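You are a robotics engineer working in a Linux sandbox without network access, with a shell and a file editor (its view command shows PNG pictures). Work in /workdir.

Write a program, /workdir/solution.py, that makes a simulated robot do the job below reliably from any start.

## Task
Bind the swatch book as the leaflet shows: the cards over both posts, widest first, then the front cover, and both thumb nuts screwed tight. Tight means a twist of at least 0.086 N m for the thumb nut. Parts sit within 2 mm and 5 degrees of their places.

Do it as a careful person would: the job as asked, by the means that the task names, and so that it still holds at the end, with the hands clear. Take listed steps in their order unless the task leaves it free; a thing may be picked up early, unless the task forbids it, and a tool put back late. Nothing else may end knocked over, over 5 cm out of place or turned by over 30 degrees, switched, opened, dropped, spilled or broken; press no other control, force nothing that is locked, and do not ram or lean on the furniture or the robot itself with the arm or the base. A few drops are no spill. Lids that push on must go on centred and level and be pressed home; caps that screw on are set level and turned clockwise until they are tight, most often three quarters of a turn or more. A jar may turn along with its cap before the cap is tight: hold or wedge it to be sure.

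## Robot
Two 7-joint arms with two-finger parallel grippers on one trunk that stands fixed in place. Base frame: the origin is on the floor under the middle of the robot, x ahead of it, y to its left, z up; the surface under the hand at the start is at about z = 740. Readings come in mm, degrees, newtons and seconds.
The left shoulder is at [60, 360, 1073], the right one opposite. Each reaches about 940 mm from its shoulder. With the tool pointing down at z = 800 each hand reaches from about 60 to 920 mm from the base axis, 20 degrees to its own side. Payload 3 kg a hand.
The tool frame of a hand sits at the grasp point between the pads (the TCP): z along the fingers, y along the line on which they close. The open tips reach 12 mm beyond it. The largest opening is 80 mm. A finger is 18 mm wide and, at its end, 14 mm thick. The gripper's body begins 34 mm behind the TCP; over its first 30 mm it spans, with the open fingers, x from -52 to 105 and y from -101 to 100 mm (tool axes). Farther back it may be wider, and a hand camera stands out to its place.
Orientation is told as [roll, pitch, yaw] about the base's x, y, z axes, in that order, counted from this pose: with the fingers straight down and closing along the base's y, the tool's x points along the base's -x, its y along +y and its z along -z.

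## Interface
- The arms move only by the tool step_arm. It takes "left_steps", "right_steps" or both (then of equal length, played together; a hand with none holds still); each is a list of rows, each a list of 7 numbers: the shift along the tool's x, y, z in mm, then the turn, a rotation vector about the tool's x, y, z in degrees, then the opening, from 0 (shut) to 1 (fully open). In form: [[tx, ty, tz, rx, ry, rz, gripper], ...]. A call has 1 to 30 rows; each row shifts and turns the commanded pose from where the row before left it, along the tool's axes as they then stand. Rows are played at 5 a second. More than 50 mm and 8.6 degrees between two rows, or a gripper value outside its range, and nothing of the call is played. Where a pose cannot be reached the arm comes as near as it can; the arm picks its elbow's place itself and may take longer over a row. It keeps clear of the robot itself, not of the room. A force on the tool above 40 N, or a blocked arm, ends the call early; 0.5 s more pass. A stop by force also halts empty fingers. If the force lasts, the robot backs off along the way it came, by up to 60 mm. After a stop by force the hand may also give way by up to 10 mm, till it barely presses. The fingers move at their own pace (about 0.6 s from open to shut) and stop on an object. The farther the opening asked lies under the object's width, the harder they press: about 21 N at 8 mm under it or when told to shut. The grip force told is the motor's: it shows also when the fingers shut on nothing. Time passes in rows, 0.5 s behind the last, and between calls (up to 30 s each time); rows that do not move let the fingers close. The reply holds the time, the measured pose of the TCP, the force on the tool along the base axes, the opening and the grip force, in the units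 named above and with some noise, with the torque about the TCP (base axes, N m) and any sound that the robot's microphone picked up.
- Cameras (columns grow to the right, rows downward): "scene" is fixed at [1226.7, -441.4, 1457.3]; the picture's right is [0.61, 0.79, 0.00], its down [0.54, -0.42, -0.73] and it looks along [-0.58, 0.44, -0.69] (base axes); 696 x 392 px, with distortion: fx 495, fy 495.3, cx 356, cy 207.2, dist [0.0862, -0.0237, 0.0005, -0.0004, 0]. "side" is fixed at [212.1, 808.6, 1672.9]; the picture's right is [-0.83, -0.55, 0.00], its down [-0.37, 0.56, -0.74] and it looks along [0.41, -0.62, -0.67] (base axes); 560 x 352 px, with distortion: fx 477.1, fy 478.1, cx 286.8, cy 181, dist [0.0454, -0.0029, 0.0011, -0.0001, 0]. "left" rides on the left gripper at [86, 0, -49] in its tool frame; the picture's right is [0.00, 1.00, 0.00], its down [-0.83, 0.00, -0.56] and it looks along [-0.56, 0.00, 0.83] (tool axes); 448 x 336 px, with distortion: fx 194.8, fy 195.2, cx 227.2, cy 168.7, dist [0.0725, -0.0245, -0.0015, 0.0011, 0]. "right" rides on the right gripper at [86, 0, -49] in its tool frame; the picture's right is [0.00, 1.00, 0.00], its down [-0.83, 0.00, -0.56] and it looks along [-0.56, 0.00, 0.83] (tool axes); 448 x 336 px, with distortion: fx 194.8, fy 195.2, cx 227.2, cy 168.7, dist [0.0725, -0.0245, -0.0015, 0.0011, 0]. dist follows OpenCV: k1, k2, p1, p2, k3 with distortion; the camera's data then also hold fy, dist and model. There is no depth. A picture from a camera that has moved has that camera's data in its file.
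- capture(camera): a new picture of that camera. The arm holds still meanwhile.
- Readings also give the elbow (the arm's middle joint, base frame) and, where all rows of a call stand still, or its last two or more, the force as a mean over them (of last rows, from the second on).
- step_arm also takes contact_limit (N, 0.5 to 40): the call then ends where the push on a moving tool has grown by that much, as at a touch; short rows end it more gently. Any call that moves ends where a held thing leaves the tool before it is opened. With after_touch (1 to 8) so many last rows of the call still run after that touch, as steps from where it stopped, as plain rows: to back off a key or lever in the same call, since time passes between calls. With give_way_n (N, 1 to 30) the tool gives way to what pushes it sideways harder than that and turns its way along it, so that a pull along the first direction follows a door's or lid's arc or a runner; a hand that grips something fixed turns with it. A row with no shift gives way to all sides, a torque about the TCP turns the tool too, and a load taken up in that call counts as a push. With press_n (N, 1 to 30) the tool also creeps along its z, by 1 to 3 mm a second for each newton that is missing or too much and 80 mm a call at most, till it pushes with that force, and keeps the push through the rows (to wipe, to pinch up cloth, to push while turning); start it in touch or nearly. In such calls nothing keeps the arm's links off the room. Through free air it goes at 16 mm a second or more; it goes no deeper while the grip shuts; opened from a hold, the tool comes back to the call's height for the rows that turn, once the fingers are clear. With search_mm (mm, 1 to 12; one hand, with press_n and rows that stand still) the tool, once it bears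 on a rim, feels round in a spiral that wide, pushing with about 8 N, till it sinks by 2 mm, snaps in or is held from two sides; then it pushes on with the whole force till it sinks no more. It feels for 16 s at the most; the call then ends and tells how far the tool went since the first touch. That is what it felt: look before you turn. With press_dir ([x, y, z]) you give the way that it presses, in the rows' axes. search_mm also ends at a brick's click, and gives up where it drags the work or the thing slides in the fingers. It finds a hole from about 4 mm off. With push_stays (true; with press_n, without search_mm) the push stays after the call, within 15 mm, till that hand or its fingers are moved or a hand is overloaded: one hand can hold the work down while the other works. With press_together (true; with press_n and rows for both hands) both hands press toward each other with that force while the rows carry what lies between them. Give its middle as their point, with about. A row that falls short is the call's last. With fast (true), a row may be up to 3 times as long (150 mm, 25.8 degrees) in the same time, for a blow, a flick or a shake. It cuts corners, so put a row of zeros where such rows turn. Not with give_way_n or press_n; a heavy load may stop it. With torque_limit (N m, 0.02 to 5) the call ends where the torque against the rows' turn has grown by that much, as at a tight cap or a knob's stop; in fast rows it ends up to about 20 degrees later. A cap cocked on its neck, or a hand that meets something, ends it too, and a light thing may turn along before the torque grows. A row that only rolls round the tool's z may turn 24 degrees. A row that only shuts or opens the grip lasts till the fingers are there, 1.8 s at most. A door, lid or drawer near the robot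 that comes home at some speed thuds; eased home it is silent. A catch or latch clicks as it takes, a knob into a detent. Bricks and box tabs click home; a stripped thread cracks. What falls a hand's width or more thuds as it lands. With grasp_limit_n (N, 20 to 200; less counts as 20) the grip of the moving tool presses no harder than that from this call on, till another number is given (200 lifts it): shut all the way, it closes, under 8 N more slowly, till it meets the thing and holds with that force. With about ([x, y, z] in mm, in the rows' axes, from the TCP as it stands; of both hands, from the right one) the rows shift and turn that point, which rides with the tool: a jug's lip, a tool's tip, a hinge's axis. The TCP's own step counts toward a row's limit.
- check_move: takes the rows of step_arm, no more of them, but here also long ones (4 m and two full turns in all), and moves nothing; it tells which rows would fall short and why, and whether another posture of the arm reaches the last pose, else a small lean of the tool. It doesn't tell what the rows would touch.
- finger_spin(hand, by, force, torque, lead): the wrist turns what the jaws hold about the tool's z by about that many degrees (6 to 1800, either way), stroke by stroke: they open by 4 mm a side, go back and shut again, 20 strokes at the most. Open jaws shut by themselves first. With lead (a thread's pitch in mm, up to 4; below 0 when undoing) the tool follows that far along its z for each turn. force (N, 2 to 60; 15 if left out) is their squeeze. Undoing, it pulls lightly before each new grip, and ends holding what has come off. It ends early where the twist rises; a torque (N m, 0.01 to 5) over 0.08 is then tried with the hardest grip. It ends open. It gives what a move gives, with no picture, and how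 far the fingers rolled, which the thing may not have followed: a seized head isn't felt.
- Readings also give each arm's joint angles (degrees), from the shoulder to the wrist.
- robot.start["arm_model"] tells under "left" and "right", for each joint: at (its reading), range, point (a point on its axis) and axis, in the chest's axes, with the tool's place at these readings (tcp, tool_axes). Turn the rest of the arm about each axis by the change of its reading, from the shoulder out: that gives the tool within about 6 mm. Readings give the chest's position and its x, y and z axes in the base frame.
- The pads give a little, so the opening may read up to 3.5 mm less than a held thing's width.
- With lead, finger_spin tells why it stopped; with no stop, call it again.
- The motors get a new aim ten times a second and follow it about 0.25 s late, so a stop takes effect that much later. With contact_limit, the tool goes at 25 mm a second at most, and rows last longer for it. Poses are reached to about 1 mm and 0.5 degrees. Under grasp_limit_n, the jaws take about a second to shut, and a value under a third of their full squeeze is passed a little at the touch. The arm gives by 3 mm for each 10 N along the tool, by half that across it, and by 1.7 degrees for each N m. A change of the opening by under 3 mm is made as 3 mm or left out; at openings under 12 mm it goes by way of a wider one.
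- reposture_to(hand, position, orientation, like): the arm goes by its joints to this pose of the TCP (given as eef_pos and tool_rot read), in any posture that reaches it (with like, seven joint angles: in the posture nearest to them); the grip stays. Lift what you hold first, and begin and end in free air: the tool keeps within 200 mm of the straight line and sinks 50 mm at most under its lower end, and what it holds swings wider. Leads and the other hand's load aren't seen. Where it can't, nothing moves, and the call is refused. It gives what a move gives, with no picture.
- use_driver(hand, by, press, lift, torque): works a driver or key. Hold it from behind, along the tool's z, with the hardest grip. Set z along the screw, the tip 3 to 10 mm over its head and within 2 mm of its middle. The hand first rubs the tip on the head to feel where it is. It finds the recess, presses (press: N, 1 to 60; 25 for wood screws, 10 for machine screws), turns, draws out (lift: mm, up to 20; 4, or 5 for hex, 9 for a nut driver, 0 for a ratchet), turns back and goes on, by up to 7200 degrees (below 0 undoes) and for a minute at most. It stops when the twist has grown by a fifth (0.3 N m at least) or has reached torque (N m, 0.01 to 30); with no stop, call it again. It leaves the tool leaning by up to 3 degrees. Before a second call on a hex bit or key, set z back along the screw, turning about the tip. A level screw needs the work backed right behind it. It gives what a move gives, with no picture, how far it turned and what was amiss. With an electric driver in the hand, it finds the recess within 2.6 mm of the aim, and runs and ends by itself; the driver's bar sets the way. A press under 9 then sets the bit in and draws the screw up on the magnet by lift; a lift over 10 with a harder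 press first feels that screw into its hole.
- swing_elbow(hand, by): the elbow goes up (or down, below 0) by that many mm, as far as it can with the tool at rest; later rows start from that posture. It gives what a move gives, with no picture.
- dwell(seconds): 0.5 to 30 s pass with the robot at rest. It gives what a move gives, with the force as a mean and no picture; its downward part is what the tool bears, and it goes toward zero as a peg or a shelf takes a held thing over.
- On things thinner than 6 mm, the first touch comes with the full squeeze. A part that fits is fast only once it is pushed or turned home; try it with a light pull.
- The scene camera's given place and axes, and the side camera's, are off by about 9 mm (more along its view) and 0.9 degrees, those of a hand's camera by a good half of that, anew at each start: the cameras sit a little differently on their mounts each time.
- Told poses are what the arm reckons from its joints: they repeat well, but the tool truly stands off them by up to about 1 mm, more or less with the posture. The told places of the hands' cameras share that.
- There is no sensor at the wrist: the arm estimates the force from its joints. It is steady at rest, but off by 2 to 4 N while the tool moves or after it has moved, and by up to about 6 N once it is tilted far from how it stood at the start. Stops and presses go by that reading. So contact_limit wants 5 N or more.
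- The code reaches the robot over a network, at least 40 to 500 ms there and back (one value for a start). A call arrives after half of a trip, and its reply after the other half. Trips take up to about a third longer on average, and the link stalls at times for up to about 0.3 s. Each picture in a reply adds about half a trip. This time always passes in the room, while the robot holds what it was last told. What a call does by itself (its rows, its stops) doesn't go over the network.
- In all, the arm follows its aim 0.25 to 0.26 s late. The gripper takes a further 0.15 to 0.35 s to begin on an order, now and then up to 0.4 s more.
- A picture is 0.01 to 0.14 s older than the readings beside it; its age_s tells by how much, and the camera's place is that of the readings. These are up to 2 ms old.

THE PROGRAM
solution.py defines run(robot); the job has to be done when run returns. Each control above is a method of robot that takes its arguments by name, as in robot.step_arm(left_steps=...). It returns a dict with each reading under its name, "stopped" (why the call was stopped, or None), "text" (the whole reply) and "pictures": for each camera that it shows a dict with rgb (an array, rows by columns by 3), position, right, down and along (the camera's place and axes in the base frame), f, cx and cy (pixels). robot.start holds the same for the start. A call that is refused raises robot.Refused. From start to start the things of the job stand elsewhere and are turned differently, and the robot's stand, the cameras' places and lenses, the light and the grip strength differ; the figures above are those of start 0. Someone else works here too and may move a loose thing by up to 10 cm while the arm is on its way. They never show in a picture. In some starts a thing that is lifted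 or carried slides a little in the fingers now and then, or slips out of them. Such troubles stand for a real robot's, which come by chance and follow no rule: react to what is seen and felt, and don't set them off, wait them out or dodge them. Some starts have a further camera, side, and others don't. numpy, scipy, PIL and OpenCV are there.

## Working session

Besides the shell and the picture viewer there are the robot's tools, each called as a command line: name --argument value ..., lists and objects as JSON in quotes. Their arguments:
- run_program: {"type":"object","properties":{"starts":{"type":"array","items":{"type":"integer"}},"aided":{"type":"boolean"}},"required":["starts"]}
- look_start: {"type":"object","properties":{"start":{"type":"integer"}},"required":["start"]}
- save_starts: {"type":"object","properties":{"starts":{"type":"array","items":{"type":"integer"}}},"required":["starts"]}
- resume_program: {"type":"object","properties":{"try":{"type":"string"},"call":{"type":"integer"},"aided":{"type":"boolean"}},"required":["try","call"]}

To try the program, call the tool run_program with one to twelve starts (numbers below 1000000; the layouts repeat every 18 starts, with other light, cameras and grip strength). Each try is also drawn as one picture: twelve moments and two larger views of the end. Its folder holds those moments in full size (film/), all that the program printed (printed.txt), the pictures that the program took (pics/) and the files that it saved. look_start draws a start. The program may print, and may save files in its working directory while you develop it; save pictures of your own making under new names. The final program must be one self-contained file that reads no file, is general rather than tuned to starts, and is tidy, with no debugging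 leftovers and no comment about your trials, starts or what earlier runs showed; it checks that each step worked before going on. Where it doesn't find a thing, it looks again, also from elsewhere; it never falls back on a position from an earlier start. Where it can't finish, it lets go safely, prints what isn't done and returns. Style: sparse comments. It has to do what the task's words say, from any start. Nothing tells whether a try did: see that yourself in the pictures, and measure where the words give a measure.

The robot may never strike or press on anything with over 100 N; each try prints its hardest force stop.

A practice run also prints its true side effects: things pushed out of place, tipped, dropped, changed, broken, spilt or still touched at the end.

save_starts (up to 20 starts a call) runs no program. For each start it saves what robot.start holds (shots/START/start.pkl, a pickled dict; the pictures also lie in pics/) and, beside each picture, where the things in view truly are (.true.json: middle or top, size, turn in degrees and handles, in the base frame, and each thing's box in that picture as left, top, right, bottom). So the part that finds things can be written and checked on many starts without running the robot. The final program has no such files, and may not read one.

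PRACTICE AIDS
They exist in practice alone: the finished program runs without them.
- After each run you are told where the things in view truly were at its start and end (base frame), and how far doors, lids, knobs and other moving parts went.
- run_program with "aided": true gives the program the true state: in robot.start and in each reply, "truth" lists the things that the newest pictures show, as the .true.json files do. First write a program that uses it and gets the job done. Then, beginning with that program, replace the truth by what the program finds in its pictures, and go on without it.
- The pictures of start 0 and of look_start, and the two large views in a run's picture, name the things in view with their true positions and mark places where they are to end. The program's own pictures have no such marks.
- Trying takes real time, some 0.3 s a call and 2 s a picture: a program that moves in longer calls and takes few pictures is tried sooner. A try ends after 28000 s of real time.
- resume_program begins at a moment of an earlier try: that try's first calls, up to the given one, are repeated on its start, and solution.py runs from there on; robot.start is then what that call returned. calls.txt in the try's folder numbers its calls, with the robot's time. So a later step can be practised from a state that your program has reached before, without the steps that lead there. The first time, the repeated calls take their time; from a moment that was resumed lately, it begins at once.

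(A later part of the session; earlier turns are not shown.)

```bash
cd /workdir; ls dev runs | head -120; wc -l dev/p_*.py; cat dev/build.sh
```

```text
dev:
base0.py
build.sh
crop.py
mklib.sh
mont.py
p_core.py
p_dev.py
p_fault.py
p_fault2.py
p_job.py
p_move.py
p_plan.py
p_truthrun.py
p_vis.py
show.py
sol_v1.py
sol_v2.py
sol_v3.py
t_card.py
t_card2.py
t_follow.py
t_nut.py
t_nut2.py
t_push.py
t_refind.py
t_run.py
t_spot.py
t_vis.py
vis0.py
x_elbow.py
x_torque.py
zoom.py

runs:
002_start0
003_start7
004_start3
005_start3
006_start3
007_start3
008_start3
009_start3
010_start0
010_start1
010_start2
010_start5
010_start6
010_start9
011_start3
012_start0
012_start3
013_start1
013_start2
013_start9
014_start19
014_start20
014_start22
014_start23
014_start25
014_start27
015_start25
016_start19
016_start20
017_start21
017_start26
018_start21
018_start26
019_start26
019_start29
019_start38
020_start32
020_start34
020_start43
020_start45
021_start34
022_start34
  183 dev/p_core.py
   18 dev/p_dev.py
   33 dev/p_fault.py
   32 dev/p_fault2.py
  663 dev/p_job.py
   77 dev/p_move.py
   19 dev/p_plan.py
   90 dev/p_truthrun.py
  426 dev/p_vis.py
 1541 total
cd /workdir/dev
if [ "$1" = final ]; then cat p_core.py p_move.py p_vis.py p_job.py | grep -v '#DEV' > ../solution.py
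else cat p_core.py p_move.py p_vis.py p_job.py p_dev.py $1 > ../solution.py; fi
cat p_core.py p_move.py p_vis.py p_job.py p_dev.py > /tmp/lib.py
python3 -m pyflakes ../solution.py 2>/dev/null; python3 -m py_compile ../solution.py && wc -l ../solution.py
```

```bash
cd /workdir; cat dev/p_core.py dev/p_move.py
```

```text
"""Binds a swatch book: cards over two posts, widest first, then the front cover and two thumb nuts."""
import functools
import itertools
from collections import namedtuple

import cv2
import numpy as np
from scipy import ndimage
from scipy.optimize import least_squares, linprog
from scipy.spatial.transform import Rotation

WIDTHS = (58, 53, 48, 43, 38, 32)  # five cards and the front cover; all sizes in mm
LENGTH, THICKNESS = 150.0, 3.0
HOLE_X, HOLE_INSET, HOLE_RADIUS = 52.0, 12.0, 3.1
BACK_WIDTH, BACK_THICKNESS, CRADLE_PLAY = 64.0, 4.0, 0.2
POST_HEIGHT, NUT_WIDTH, NUT_HEIGHT = 26.0, 20.0, 12.0
POST_SHAPE, NUT_SHAPE = (2.1, 8.7), (9.15, 10.8)  # radius and height of what shows as brass
NUT_SINK, PITCH = 4.0, 0.7  # how far a nut drops over its post, and its thread
TABLE = 740.0
MAT, MAT_MIDDLE = (800.0, 300.0, 6.0), (0.0, -30.0)  # its middle is told from the back cover
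RISER, CRADLE = (124.0, 22.0, 8.0), (175.0, 89.0)
SQUEEZE, TEST_TWIST = 22.0, 0.11  # N, N m
ELBOW_UP = [0, 6, 0, 124, 0, 50, 0]
IMPOSSIBLE = 1000.0

UP = np.array([0.0, 0.0, 1.0])
DOWNWARD = np.diag([-1.0, 1.0, -1.0, 1.0])


class Trouble(Exception):
    """A step that could not be done."""


# ---------------------------------------------------------------- geometry

def frame(axes, origin):
    pose = np.eye(4)
    pose[:3, :3], pose[:3, 3] = axes, origin
    return pose


def shift(x=0.0, y=0.0, z=0.0):
    return frame(np.eye(3), (x, y, z))


def turn(x=0.0, y=0.0, z=0.0):
    return frame(cv2.Rodrigues(np.radians([x, y, z]).astype(float))[0], (0, 0, 0))


def nudge(six):
    return shift(*six[:3]) @ turn(*six[3:])


def hover(point, yaw=0.0, lean=0.0):
    """A tool pose with the fingers down; leaning raises the hand's camera."""
    return shift(*point) @ turn(z=yaw) @ turn(y=lean) @ DOWNWARD


def inverse(pose):
    return frame(pose[:3, :3].T, -pose[:3, :3].T @ pose[:3, 3])


def apply(pose, points):
    return np.asarray(points, float) @ pose[:3, :3].T + pose[:3, 3]


def turn_of(pose):
    return np.degrees(Rotation.from_matrix(pose[:3, :3]).as_rotvec())


def heading(pose):
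    return np.degrees(np.arctan2(pose[1, 0], pose[0, 0]))


def tilt(pose):
    return np.degrees(np.arccos(np.clip(pose[2, 2], -1, 1)))


def wrap(angle):
    return (angle + 180) % 360 - 180


def norm(vector):
    return float(np.linalg.norm(vector))


def apart(a, b):
    """The level distance between two poses."""
    return norm((a - b)[:2, 3])


def unit(vector):
    return vector / (np.linalg.norm(vector, axis=-1, keepdims=True) + 1e-12)


# ---------------------------------------------------------------- arms

class Arm:
    """One arm. `aim` follows the commanded pose, `pose` is the measured one."""

    def __init__(self, robot, side):
        self.robot, self.side = robot, side
        self.sign = 1 if side == "left" else -1
        model = robot.start["arm_model"][side]
        joints = np.array(model["point"])
        self.shoulder = joints[0] + robot.start["chest position"]
        self.upper, self.fore = norm(joints[3] - joints[0]), norm(joints[4] - joints[3])
        self.crook = np.arccos(abs(unit(joints[4] - joints[3]) @ model["axis"][4]))
        hand = np.array(model["tcp"]) - joints[4]
        self.hand_length = abs(hand @ model["tool_axes"][2])
        self.hand_offset = np.sqrt(hand @ hand - self.hand_length ** 2)
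        self.roll_range = model["range"][6]
        self.read(robot.start)
        self.aim = self.pose
        self.opening = min(80.0, self.gap)
        lens = robot.start["pictures"][side]
        axes = Rotation.from_matrix(np.c_[lens["right"], lens["down"], lens["along"]]).as_matrix()
        self.mount = self.told_mount = inverse(self.pose) @ frame(axes, lens["position"])
        self.balance = np.ones(3, np.float32)
        self.book = None
        self.load, self.hold = None, None

    def read(self, reply):
        axes = Rotation.from_euler("xyz", reply[self.side + "_tool_rot"], degrees=True).as_matrix()
        self.pose = frame(axes, reply[self.side + "_eef_pos"]) @ DOWNWARD
        self.force = np.array(reply[self.side + "_contact_force"])
        self.gap = reply[self.side + "_finger_gap"]
        self.reply = reply

    def posture(self, pose):
        """With the elbow up: the reach to spare (mm), the wrist's bend and its roll (degrees)."""
        along = pose[:3, 2]
        flange = pose[:3, 3] - self.hand_length * along - self.shoulder
        forearm = unit(flange)
        for _ in range(3):
            out = unit(forearm - along * (forearm @ along))
            wrist = flange - self.hand_offset * out
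            span = norm(wrist)
            line = wrist / span
            cosine = (span ** 2 + self.fore ** 2 - self.upper ** 2) / (2 * span * self.fore)
            dip = np.arccos(np.clip(cosine, -1, 1)) + self.crook
            forearm = np.cos(dip) * line - np.sin(dip) * unit(UP - line * line[2])
        roll = self.sign * np.degrees(np.arctan2(-out @ pose[:3, 1], -out @ pose[:3, 0]))
        middle = np.mean(self.roll_range)
        return self.upper + self.fore - span, np.degrees(np.arccos(forearm @ along)), middle + wrap(roll - middle)

    def strain(self, pose):
        """A cost that grows toward the arm's limits and toward the other arm."""
        spare, bend, roll = self.posture(pose)
        low, high = self.roll_range
        margin = min(spare, bend - 10, roll - low, high - roll, 200 + self.sign * pose[1, 3])
        return 0.03 * max(0.0, 22 - margin) ** 2 + IMPOSSIBLE * (margin < 5)

    def bearing(self, point):
        way = point - self.shoulder
        return np.degrees(np.arctan2(way[1], way[0]))

    def downward(self):
        return (-self.pose[2, :3]).tolist()

    def rows(self, start, end, step, swing):
        spin = turn_of(inverse(start) @ end)
        way = end[:3, 3] - start[:3, 3]
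        count = max(1, int(np.ceil(max(norm(way) / step, norm(spin) / swing))))
        return [[*((start @ turn(*spin * i / count))[:3, :3].T @ way / count), *spin / count] for i in range(count)]

    def move(self, *poses, opening=None, step=45.0, swing=8.0, rest=2, **options):
        """Goes through the poses; returns why it stopped early, or None."""
        if opening is not None:
            self.opening = float(np.clip(opening, 0, 80))
        path = [self.aim, *poses]
        rows = [row for a, b in zip(path, poses) for row in self.rows(a, b, step, swing)] + [[0] * 6] * rest
        rows = [[*map(float, row), self.opening / 80] for row in rows]
        for i in range(0, len(rows), 30):
            self.read(self.robot.step_arm(**{self.side + "_steps": rows[i:i + 30]}, **options))
            stop = self.reply["stopped"] or ("out of reach" if "out of reach" in self.reply["text"] else None)
            log_move(self, path[-1], options)  #DEV
            if stop:
                self.aim = self.pose
                return stop
        self.aim = path[-1]
        return None

    def within_reach(self, pose, spare=12.0):
        """The pose, drawn level toward the shoulder as far as needed."""
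        inward = unit((self.shoulder - pose[:3, 3]) * [1, 1, 0])
        for _ in range(8):
            pose = shift(*inward * max(0.0, spare - self.posture(pose)[0])) @ pose
        return pose

    def route(self, goal, height):
        """Up to the height, across with the wrist rolling inside its range, and down to the goal."""
        start, end = (shift(z=max(0.0, height - pose[2, 3])) @ pose for pose in (self.aim, goal))
        rolled = self.sign * (self.posture(end)[2] - self.posture(start)[2])
        yaw = rolled + wrap(heading(end) - heading(start) - rolled)
        lean = turn_of(inverse(turn(z=yaw) @ start) @ end)
        way = end[:3, 3] - start[:3, 3]
        count = max(1, int(np.ceil(max(norm(way) / 40, (abs(yaw) + norm(lean)) / 7.5))))
        across = [frame((turn(z=yaw * k) @ start @ turn(*lean * k))[:3, :3], start[:3, 3] + way * k)
                  for k in np.arange(1, count) / count]
        return [start, *(self.within_reach(pose, 6) for pose in across), end, goal]

    def go(self, *poses, **options):
        """A move through free air."""
        stop = self.move(*poses, **options)
        if stop and stop != "out of reach":
            raise Trouble(f"the {self.side} arm was stopped: {stop}")

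    def settle(self, goal):
        """Goes to the goal and takes out most of the level error that remains."""
        self.go(goal, contact_limit=12)
        for _ in range(2):
            if apart(self.pose, goal) > 0.5:
                self.aim = shift(*np.clip(0.7 * (self.pose - goal)[:2, 3], -1.5, 1.5)) @ goal
                self.go(goal)

    def rise(self, by, **options):
        self.go(shift(z=by) @ self.aim, step=12, **options)

    def elbow_swing(self):
        """How far the elbow has drifted to the side."""
        wrist = apply(self.pose, -self.hand_length * UP) - self.shoulder
        return abs((self.reply[self.side + "_elbow"] - self.shoulder) @ unit(np.cross(UP, wrist)))

    def park(self):
        """Clears the way for the other arm, and brings the elbow back up."""
        place = [600, 380 * self.sign, TABLE + 240]
        if norm(self.aim[:3, 3] - place) > 20:
            self.go(*self.route(hover(place), TABLE + 110))
        if self.elbow_swing() > 25:
            log('elbow', self.elbow_swing())  #DEV
            self.read(self.robot.reposture_to(hand=self.side, position=place, orientation=[0, 0, 0], like=ELBOW_UP))
            self.aim = hover(place)
            log_move(self, self.aim, {})  #DEV

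    def look(self):
        reply = self.robot.capture(camera=self.side)
        keep(self, reply)  #DEV
        return View(self, reply["pictures"][self.side])

    def grasp(self, part):
        self.move(opening=part.width - 8, rest=5, grasp_limit_n=SQUEEZE)
        in_hand = inverse(self.pose) @ part.pose
        in_hand[1, 3] = 0
        self.load, self.hold = part, inverse(in_hand)
        if not part.width - 5.5 < self.gap < part.width + 3:
            raise Trouble("the grasp failed")

    def release(self):
        part, self.load = self.load, None
        part.pose = self.pose @ inverse(self.hold)
        self.move(opening=max(self.gap, part.width) + 14, rest=4)

    def meets_twist(self, torque):
        """Tries a small clockwise turn on what is between the fingers; tells whether it took that torque."""
        self.read(self.robot.finger_spin(hand=self.side, by=12, force=SQUEEZE, torque=torque, lead=PITCH))
        log_move(self, self.aim, {})  #DEV
        self.aim = self.pose
        return "torque asked" in (self.reply["stopped"] or "")
```

```bash
cd /workdir; cat dev/p_vis.py
```

```text
# ---------------------------------------------------------------- pictures

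FINGER = [(x, y, z) for x in (-10, 10) for y, z in ((0, 12), (14, 12), (0, -6), (27, -30), (27, -42), (2, -42))]


class View:
    """A picture of a hand camera, with the tool pose that it was taken at."""

    def __init__(self, arm, picture):
        self.arm, self.lens = arm, picture
        self.tool, self.gap = arm.pose, arm.gap
        self.rgb = picture["rgb"].astype(np.float32)

    @property
    def camera(self):
        return self.tool @ self.arm.mount

    def project(self, points, camera=None):
        local = apply(inverse(self.camera if camera is None else camera), points)
        depth = np.maximum(local[..., 2], 1.0)
        x, y = local[..., 0] / depth, local[..., 1] / depth
        k1, k2, p1, p2, k3 = self.lens.get("dist", np.zeros(5))
        r2 = np.minimum(x * x + y * y, 2.6)
        gain = 1 + r2 * (k1 + r2 * (k2 + r2 * k3))
        u = x * gain + 2 * p1 * x * y + p2 * (r2 + 2 * x * x)
        v = y * gain + 2 * p2 * x * y + p1 * (r2 + 2 * y * y)
        return np.stack([self.lens["f"] * u + self.lens["cx"],
                         self.lens.get("fy", self.lens["f"]) * v + self.lens["cy"]], -1)

    def colours(self, pixels):
        """Colours at the pixels, balanced so that the mat is grey."""
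        grid = np.clip(pixels, -9, 9999).astype(np.float32).reshape(len(pixels), -1, 2)
        found = cv2.remap(self.rgb, grid, None, cv2.INTER_CUBIC, borderMode=cv2.BORDER_REPLICATE)
        return np.clip(found, 0, 255).reshape(*pixels.shape[:-1], 3) * self.arm.balance

    def colours_at(self, points):
        pixels = self.project(points)
        return self.colours(pixels)[self.sees(pixels)]

    def sees(self, pixels):
        """Which pixels lie in the picture and clear of the gripper."""
        rows, columns = self.rgb.shape[:2]
        free = np.zeros((rows, columns), np.uint8)
        palm = self.project(apply(self.tool, [12, 0, -32]))[1]
        free[4:int(min(rows, palm)) - 4, 4:-4] = 1
        for side in (-1, 1):
            finger = apply(self.tool, (np.array(FINGER) + [0, self.gap / 2, 0]) * [1, side, 1])
            hull = cv2.convexHull(np.round(self.project(finger)).astype(np.int32))
            cv2.fillConvexPoly(free, hull, 0)
            cv2.polylines(free, [hull], True, 0, 3)
        u, v = np.moveaxis(np.round(np.clip(pixels, 0, [columns - 1, rows - 1])).astype(int), -1, 0)
        return free[v, u] > 0

    def edges(self, points, normals, reach, likeness):
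        """The outline near each model point: its pixel, whether it is in sight, and whether it was found."""
        start = self.project(points)
        steps = np.arange(-reach - 2.5, reach + 2.6, 0.5)
        line = start[:, None] + normals[:, None] * steps[:, None]
        sideways = normals[:, None, ::-1] * [1, -1]
        profile = sum(self.colours(line + k * sideways) for k in (-1, 0, 1)) / 3
        like = likeness(profile)
        if likeness is like_brass:
            profile = 100 * yellowness(profile)[..., None]
        slope = 2 * np.linalg.norm(ndimage.gaussian_filter1d(profile, 1.3, axis=1, order=1), axis=2)
        before, here, after = slope[:, 3:-5], slope[:, 4:-4], slope[:, 5:-3]
        score = np.sqrt(here) * like[:, :-8] * (1 - 0.7 * like[:, 8:]) * (here >= before) * (here > after) * (here > 6)
        best = np.arange(len(points)), score.argmax(1)
        fine = 0.25 * (before - after)[best] / np.minimum((before - 2 * here + after)[best], -1e-6)
        found = start + normals * (steps[4:-4][best[1]] + np.clip(fine, -0.5, 0.5))[:, None]
        in_sight = self.sees(start)
        return found, in_sight, in_sight & self.sees(found) & (score[best] > 0.8)

    def from_above(self, centre, half, scale):
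        """The picture laid onto the centre's level; returns it with the mask of what is seen and its first corner."""
        corner = np.array(centre[:2]) - half
        x, y = np.meshgrid(*(low + np.arange(0, 2 * half, scale) for low in corner))
        pixels = self.project(np.stack([x, y, np.full_like(x, centre[2])], -1))
        return cv2.GaussianBlur(self.colours(pixels), (0, 0), 0.8), self.sees(pixels), corner


def tint(colours):
    logs = np.log(np.asarray(colours) + 20)
    return logs - logs.mean(-1, keepdims=True)


def like_colour(colour):
    hue, strength = unit(tint(colour)), norm(tint(colour))

    def likeness(colours):
        change = tint(colours) - tint(colour)
        fading = change @ hue
        shading = np.log((colours.mean(-1) + 20) / (colour.mean() + 20))
        distance = (((change ** 2).sum(-1) - fading ** 2) / (0.11 + 0.04 * strength) ** 2
                    + (fading / (0.12 + 0.35 * strength)) ** 2 + (shading / (0.4 + strength)) ** 2)
        return 1 / (1 + distance ** 2)
    return likeness


def yellowness(colours):
    return tint(colours) @ [0.5, 0.5, -1.0]


def like_brass(colours):
    yellow = yellowness(colours)
    redness = tint(colours) @ [1.0, -1.0, 0.0] / np.maximum(yellow, 0.1)
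    return np.clip((yellow - 0.25) / 0.4, 0, 1) * np.clip((0.45 - abs(redness - 0.33)) / 0.15, 0, 1)


def patches(view, centre, half, scale, masks_of):
    """Yields the middle, length, width, direction and fullness of the box round each patch of each mask."""
    flat, seen, corner = view.from_above(centre, half, scale)
    for mask in masks_of(flat):
        mask = cv2.morphologyEx((mask & seen).astype(np.uint8), cv2.MORPH_OPEN, np.ones((3, 3)))
        for contour in cv2.findContours(mask, cv2.RETR_LIST, cv2.CHAIN_APPROX_SIMPLE)[0]:
            middle, (a, b), angle = cv2.minAreaRect(contour)
            if a * b * scale ** 2 > 150 and cv2.contourArea(contour, True) < 0:
                yield (np.r_[corner + scale * np.array(middle), centre[2]], scale * (max(a, b) + 0.5),
                       scale * (min(a, b) + 0.5), angle + 90 * (b > a), cv2.contourArea(cv2.convexHull(contour)) / (a * b))


def solve(residuals, count):
    return least_squares(residuals, np.zeros(count), max_nfev=12, ftol=1e-4).x


def softened(misses, scale):
    return np.sign(misses) * scale * np.sqrt(np.log1p((misses / scale) ** 2))


def fit_outline(views, outline, likeness, doubt, reaches):
    """Fits a model to its outline in the views.

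    outline(view, values) gives the points as a function of the values, and their outward normals in the picture.
    doubt is how far each value may be from zero. Returns the values and the share of the outline that agrees.
    """
    values, doubt = np.zeros(len(doubt)), np.array(doubt, float)
    for reach in reaches:
        seen, in_sight = [], 0
        for view in views:
            points, normals = outline(view, values)
            found, visible, good = view.edges(points(values), normals, reach, likeness)
            seen.append((view, points, found[good], normals[good], good))
            in_sight += max(visible.sum(), 0.4 * len(visible))

        def misses(trial):
            return np.concatenate([((view.project(points(trial)[good]) - found) * normals).sum(1)
                                   for view, points, found, normals, good in seen])
        values = values + solve(lambda step: np.r_[softened(misses(values + step), reach / 4), (values + step) / doubt],
                                len(doubt))
    return values, (abs(misses(values)) < 0.9).sum() / in_sight


# ---------------------------------------------------------------- cards

RIM = np.array([(u, s, 0, s) for s in (-1, 1) for u in np.linspace(-0.96, 0.96, 30)]
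               + [(s, u, s, 0) for s in (-1, 1) for u in np.linspace(-0.85, 0.85, 14)])
OUTWARD = np.c_[RIM[:, 2:], np.zeros(len(RIM))]
BY_STRIPS = (abs(RIM[:, :2]) < [0.85, 0.75]).any(1)
RING = np.array([(np.cos(a), np.sin(a), 0) for a in np.radians(np.arange(0, 360, 15))])
FACE = np.array([(s * u, v, 0) for s in (-1, 1) for u in (0.56, 0.62, 0.8, 0.88) for v in (-0.6, -0.3, 0, 0.3, 0.6)])


class Part:
    """A loose thing. Its pose is the middle of its top; a card's has x along it and y toward the holes."""

    def __init__(self, pose, length, width, colour=None, trust=1.0, measured=False):
        self.pose, self.length, self.width, self.colour = pose, length, width, colour
        self.trust, self.measured = trust, measured
        self.lost, self.misses = False, 0


def holes(pose, width, height=0.0):
    return apply(pose, [(end * HOLE_X, width / 2 - HOLE_INSET, height) for end in (-1, 1)])


def near_mat(book, pose):
    """Whether the pose is on or beside the mat, and in front of the leaflet."""
    along, across, _ = apply(inverse(book), pose[:3, 3])
    return abs(along) < 520 and -260 < across < 135


def face_colour(view, pose, width):
    colours = view.colours_at(apply(pose, FACE * [LENGTH / 2, width / 2, 0]))
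    return np.median(colours, 0) if len(colours) else np.full(3, 255.0)


def rim(width, beyond=0.0):
    return np.c_[RIM[:, :2] * [LENGTH / 2, width / 2] + beyond * RIM[:, 2:], np.zeros(len(RIM))]


def seen_normals(view, pose, points, outward):
    along = view.project(apply(pose, points + np.cross(UP, outward))) - view.project(apply(pose, points))
    return unit(along[:, ::-1] * [-1, 1])


def fit_card(view, pose, width, doubt, reaches=(12, 7, 3, 1.5), with_holes=True):
    """Refines a card's pose and width; doubt is for x, y, z, the three turns and the width."""
    def top_edges(wide):
        return np.vstack([rim(wide), *(hole + HOLE_RADIUS * RING for hole in holes(np.eye(4), wide))])

    def outline(view, values):
        now, top = pose @ nudge(values[:6]), top_edges(width + values[6])
        sight = apply(inverse(now), view.camera[:3, 3]) - top
        wall = (sight * outward).sum(1) / sight[:, 2]
        used = (np.arange(len(top)) < len(RIM)) | (with_holes & (wall < 0.15))
        below = THICKNESS * np.outer(wall > 0, UP)
        return (lambda trial: apply(pose @ nudge(trial[:6]), (top_edges(width + trial[6]) - below)[used]),
                seen_normals(view, now, top[used], outward[used]))
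    outward = np.vstack([OUTWARD, -RING, -RING])
    values, share = fit_outline([view], outline, like_colour(face_colour(view, pose, width)), doubt, reaches)
    return pose @ nudge(values[:6]), width + values[6], share


def with_holes_ahead(view, pose, width, height=0.0):
    """The pose or its half turn, whichever has its holes where the face is interrupted."""
    def contrast(trial):
        total = 0.0
        for hole in holes(trial, width, height):
            inner, outer = (view.colours_at(hole + radius * RING @ trial[:3, :3].T) for radius in (1.5, 7.0))
            if len(inner) and len(outer):
                total += np.linalg.norm(inner - np.median(outer, 0), axis=1).mean()
        return total
    return max((pose, pose @ turn(z=180)), key=contrast)


def dark_masks(flat):
    return (flat.max(-1) < level for level in (30, 40, 52, 66, 82, 100, 120, 145))


def card_masks(flat):
    tints = tint(flat)
    for angle in np.radians(np.arange(0, 360, 45)):
        strength = tints @ unit(np.cos(angle - np.radians([0, 120, 240])))
        yield from (strength > level for level in (0.12, 0.22, 0.34, 0.48, 0.65))
    yield from dark_masks(flat)


def card_shapes(view, centre, half, masks_of=card_masks):
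    """Yields the rough pose, width and colour of each card-shaped patch that stands out from its surroundings."""
    boxes = [box for box in patches(view, centre, half, 2.0, masks_of)
             if abs(box[1] - LENGTH) < 35 and 20 < box[2] < 80 and box[4] > 0.75]
    tried = []
    for middle, length, width, angle, _ in sorted(boxes, key=lambda box: abs(box[1] - LENGTH)):
        if all(norm(middle - other) > 5 for other in tried):
            tried.append(middle)
            pose = shift(*middle) @ turn(z=angle)
            colour = face_colour(view, pose, width)
            around = view.colours_at(apply(pose, rim(width, 12)))
            if len(around) and like_colour(colour)(around).mean() < 0.4:
                yield pose, width, colour


def spot_cards(view, centre, half):
    """The cards that lie level at the centre's height."""
    for pose, width, colour in card_shapes(view, centre, half):
        pose, width, share = fit_card(view, pose, width, (10, 10, 2, 1.5, 1, 10, 10), (4, 2.5, 1.5), with_holes=False)
        if share > 0.5 and 27 < width < 63:
            yield Part(with_holes_ahead(view, pose, width), LENGTH, width, colour, share)


def refind(view, card):
    """Updates the card from the view, however it lies in it; tells whether it is there."""
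    def masks(flat):
        like = likeness(flat)
        yield from (like > level for level in (0.1, 0.3, 0.6, 0.85))
        yield from card_masks(flat)

    def guesses():
        yield card.pose
        yield card.pose @ turn(z=180)
        shapes = card_shapes(view, card.pose[:3, 3], 420, masks)
        for pose, _, colour in sorted(shapes, key=lambda shape: -likeness(shape[2])):
            if likeness(colour) > 0.08 and near_mat(view.arm.book, pose):
                yield from (pose @ turn(z=flip) @ turn(x=roll) for roll in (0, -25, 25) for flip in (0, 180))
    likeness, best, found = like_colour(card.colour), -np.inf, None
    for guess in guesses():
        pose, width, share = fit_card(view, guess, card.width, (10, 10, 10, 8, 8, 10, 0.02 if card.measured else 3))
        colour = face_colour(view, pose, width)
        score = share + 0.3 * likeness(colour) - 0.001 * apart(pose, card.pose)
        plausible = near_mat(view.arm.book, pose) and view.sees(view.project(holes(pose, width))).any()
        if plausible and share > 0.6 and likeness(colour) > 0.08 and score > best:
            best, found = score, (pose, card.width if card.measured else width, colour)
            if share > 0.86 and score > 0.95:
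                break
    log('refind', round(best, 2), found and (fmt(found[0]), round(float(found[1]), 1), round(float(likeness(found[2])), 2)))  #DEV
    if found:
        card.pose, card.width, card.colour = found
    return found is not None


def spot_back_cover(view, height):
    """The dark back cover between the pale strips of its cradle: its pose, or None."""
    ahead = view.camera[:3, 3] + 300 * view.camera[:3, 2]
    boxes = [box for box in patches(view, (*ahead[:2], height), 420, 2.0, dark_masks)
             if abs(box[1] - LENGTH) < 20 and abs(box[2] - BACK_WIDTH) < 13 and box[4] > 0.85]
    for middle, _, _, angle, _ in sorted(boxes, key=lambda box: abs(box[1] - LENGTH) + abs(box[2] - BACK_WIDTH)):
        pose = shift(*middle) @ turn(z=angle)
        face, strips, mat = (view.colours_at(apply(pose, rim(BACK_WIDTH, out)[BY_STRIPS])) for out in (-12, 6, 28))
        if min(len(face), len(strips), len(mat)) > 0.5 * BY_STRIPS.sum():
            face, strips, mat = (np.median(colours, 0) for colours in (face, strips, mat))
            if face.max() < 0.8 * mat.max() and strips[0] > 1.1 * mat[0] and yellowness(strips) > yellowness(mat) + 0.05:
                return pose
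    return None


def back_cover_edges(view, pose):
    """Points of the back cover's rim with the pixels that they are seen at, and the normals there."""
    points = rim(BACK_WIDTH, CRADLE_PLAY)[BY_STRIPS]
    normals = seen_normals(view, pose, points, OUTWARD[BY_STRIPS])
    likeness = like_colour(face_colour(view, pose, BACK_WIDTH))

    def placed(values):
        return apply(pose @ nudge(values), points)
    values, _ = fit_outline([view], lambda *_: (placed, normals), likeness, (20, 20, 20, 2, 2, 10), (12, 6, 3))
    found, _, good = view.edges(placed(values), normals, 1.5, likeness)
    return view, points[good], found[good], normals[good]


def calibrate(arm, sightings, book):
    """Fits the camera's place on the hand and the back cover's pose; returns the pose and the share that agrees."""
    def moved(values):
        return arm.told_mount @ nudge(values[:6]), book @ shift(*values[6:9]) @ turn(z=values[9])

    def misses(mount, pose):
        return np.concatenate([((view.project(apply(pose, points), view.tool @ mount) - found) * normals).sum(1)
                               for view, points, found, normals in sightings])
    values, doubt = np.zeros(10), np.array([6, 6, 6, 0.7, 0.7, 0.7, 50, 50, 4, 20])
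    for scale in (20, 2, 0.6, 0.4):
        if scale < 1 and abs(values[8]) < 4:
            doubt[8] = 0.1
        values = values + solve(lambda step: np.r_[softened(misses(*moved(values + step)), scale),
                                                   (values + step) / doubt], 10)
    arm.mount, pose = moved(values)
    return pose, np.mean(abs(misses(arm.mount, pose)) < 0.9)


# ---------------------------------------------------------------- nuts and posts

Brass = namedtuple("Brass", "top axis share")


class Nut(Part):
    """Its pose is as if it stood upright about its middle; its axis points away from its bore."""

    def __init__(self, top, axis=UP, trust=1.0):
        super().__init__(shift(*top), NUT_WIDTH, NUT_WIDTH, trust=trust)
        self.axis = axis

    @property
    def top(self):
        return self.pose[:3, 3]

    def tipped(self):
        return self.axis[2] < np.cos(np.radians(7))

    def caps(self, post):
        return norm((self.top - post)[:2]) < 6 and self.axis[2] > 0.95


def fit_brass(views, top, shape, doubt, reaches=(7, 4, 2), slant=(0, 0)):
    """Refines a brass cylinder of that radius and height; with five doubts, it may tip about its middle."""
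    half = shape[1] / 2 * UP
    body = np.vstack([shape[0] * RING + half, shape[0] * RING - half])

    def placed(values):
        return shift(*top - half + values[:3]) @ turn(*slant) @ turn(*values[3:])

    def outline(view, values):
        pixels = view.project(apply(placed(values), body))
        hull = cv2.convexHull(pixels.astype(np.float32), returnPoints=False)[:, 0]
        loop = np.r_[hull, hull[0]]
        sides = np.diff(pixels[loop], axis=0)
        run = np.r_[0, np.cumsum(np.linalg.norm(sides, axis=1))]
        marks = (np.arange(48) + 0.5) / 48 * run[-1]
        points = np.stack([np.interp(marks, run, column) for column in body[loop].T], 1)
        return lambda trial: apply(placed(trial), points), unit(sides[np.searchsorted(run, marks) - 1, ::-1] * [1, -1])
    values, share = fit_outline(views, outline, like_brass, doubt, reaches)
    return Brass(top + values[:3], placed(values)[:3, 2], share)


def best_of(fits):
    return max(fits, key=lambda fit: fit.share)


def away_from_bore(views, fit):
    """The axis of a nut, turned by whether the face best seen is dark in its middle."""
    middle = fit.top - NUT_SHAPE[1] / 2 * UP
    view, axis = max(itertools.product(views, (fit.axis, -fit.axis)),
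                     key=lambda pair: unit(pair[0].camera[:3, 3] - middle) @ pair[1])
    ring = RING[:, :2] @ np.linalg.svd(axis[None])[2][1:]
    face = middle + NUT_HEIGHT / 2 * axis + np.multiply.outer([0.7, 1.6, 2.5, 5.5], ring)
    light = view.colours(view.project(face))[..., 0]
    log('bore', round(float(light[:3].min() / np.median(light[3])), 2))  #DEV
    return -axis if light[:3].min() < 0.55 * np.median(light[3]) else axis


def find_nut(views, top):
    """The nut at about that place, however it lies, or None."""
    fit = best_of(fit_brass(views, top + height * UP, NUT_SHAPE, (6, 6, 5)) for height in (0, -5, 5, -12, 12))
    if fit.share < 0.8:
        slants = [(0, 0), *70 * RING[::4, :2]]
        tipped = best_of(fit_brass(views, fit.top, NUT_SHAPE, (6, 6, 5, 30, 30), slant=slant) for slant in slants)
        log('tipped?', round(fit.share, 2), round(tipped.share, 2), tipped.axis)  #DEV
        fit = tipped if tipped.share > fit.share + 0.1 else fit
    log('nut', fit.top, round(fit.share, 2))  #DEV
    return Nut(fit.top, away_from_bore(views, fit)) if fit.share > 0.45 else None


def spot_nuts(view, centre, half, least):
    """The nuts whose tops are at about the centre's height, and of whose outline at least that share agrees."""
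    def masks(flat):
        yellow = yellowness(flat) * (like_brass(flat) > 0)
        return (yellow > level for level in (0.3, 0.45, 0.6, 0.8, 1.0))
    tried = []
    for middle, length, width, _, _ in patches(view, centre - UP * NUT_HEIGHT / 2, half, 1.5, masks):
        if 12 < width < 30 and 15 < length < 52 and all(norm(middle - other) > 3 for other in tried):
            tried.append(middle)
            fit = fit_brass([view], middle + UP * NUT_HEIGHT / 2, NUT_SHAPE, (8, 8, 1), (4, 2.5, 1.5))
            face = view.colours_at(fit.top + 5 * RING)
            if fit.share > least and len(face) and yellowness(face).max() > 0.7:
                yield Nut(fit.top, trust=fit.share + 0.3)


def posts_show(view, book):
    tips = [view.colours_at(post + RING) for post in holes(book, BACK_WIDTH, POST_HEIGHT - 1.5)]
    return all(like_brass(colours).mean() > 0.3 for colours in tips if len(colours))
```

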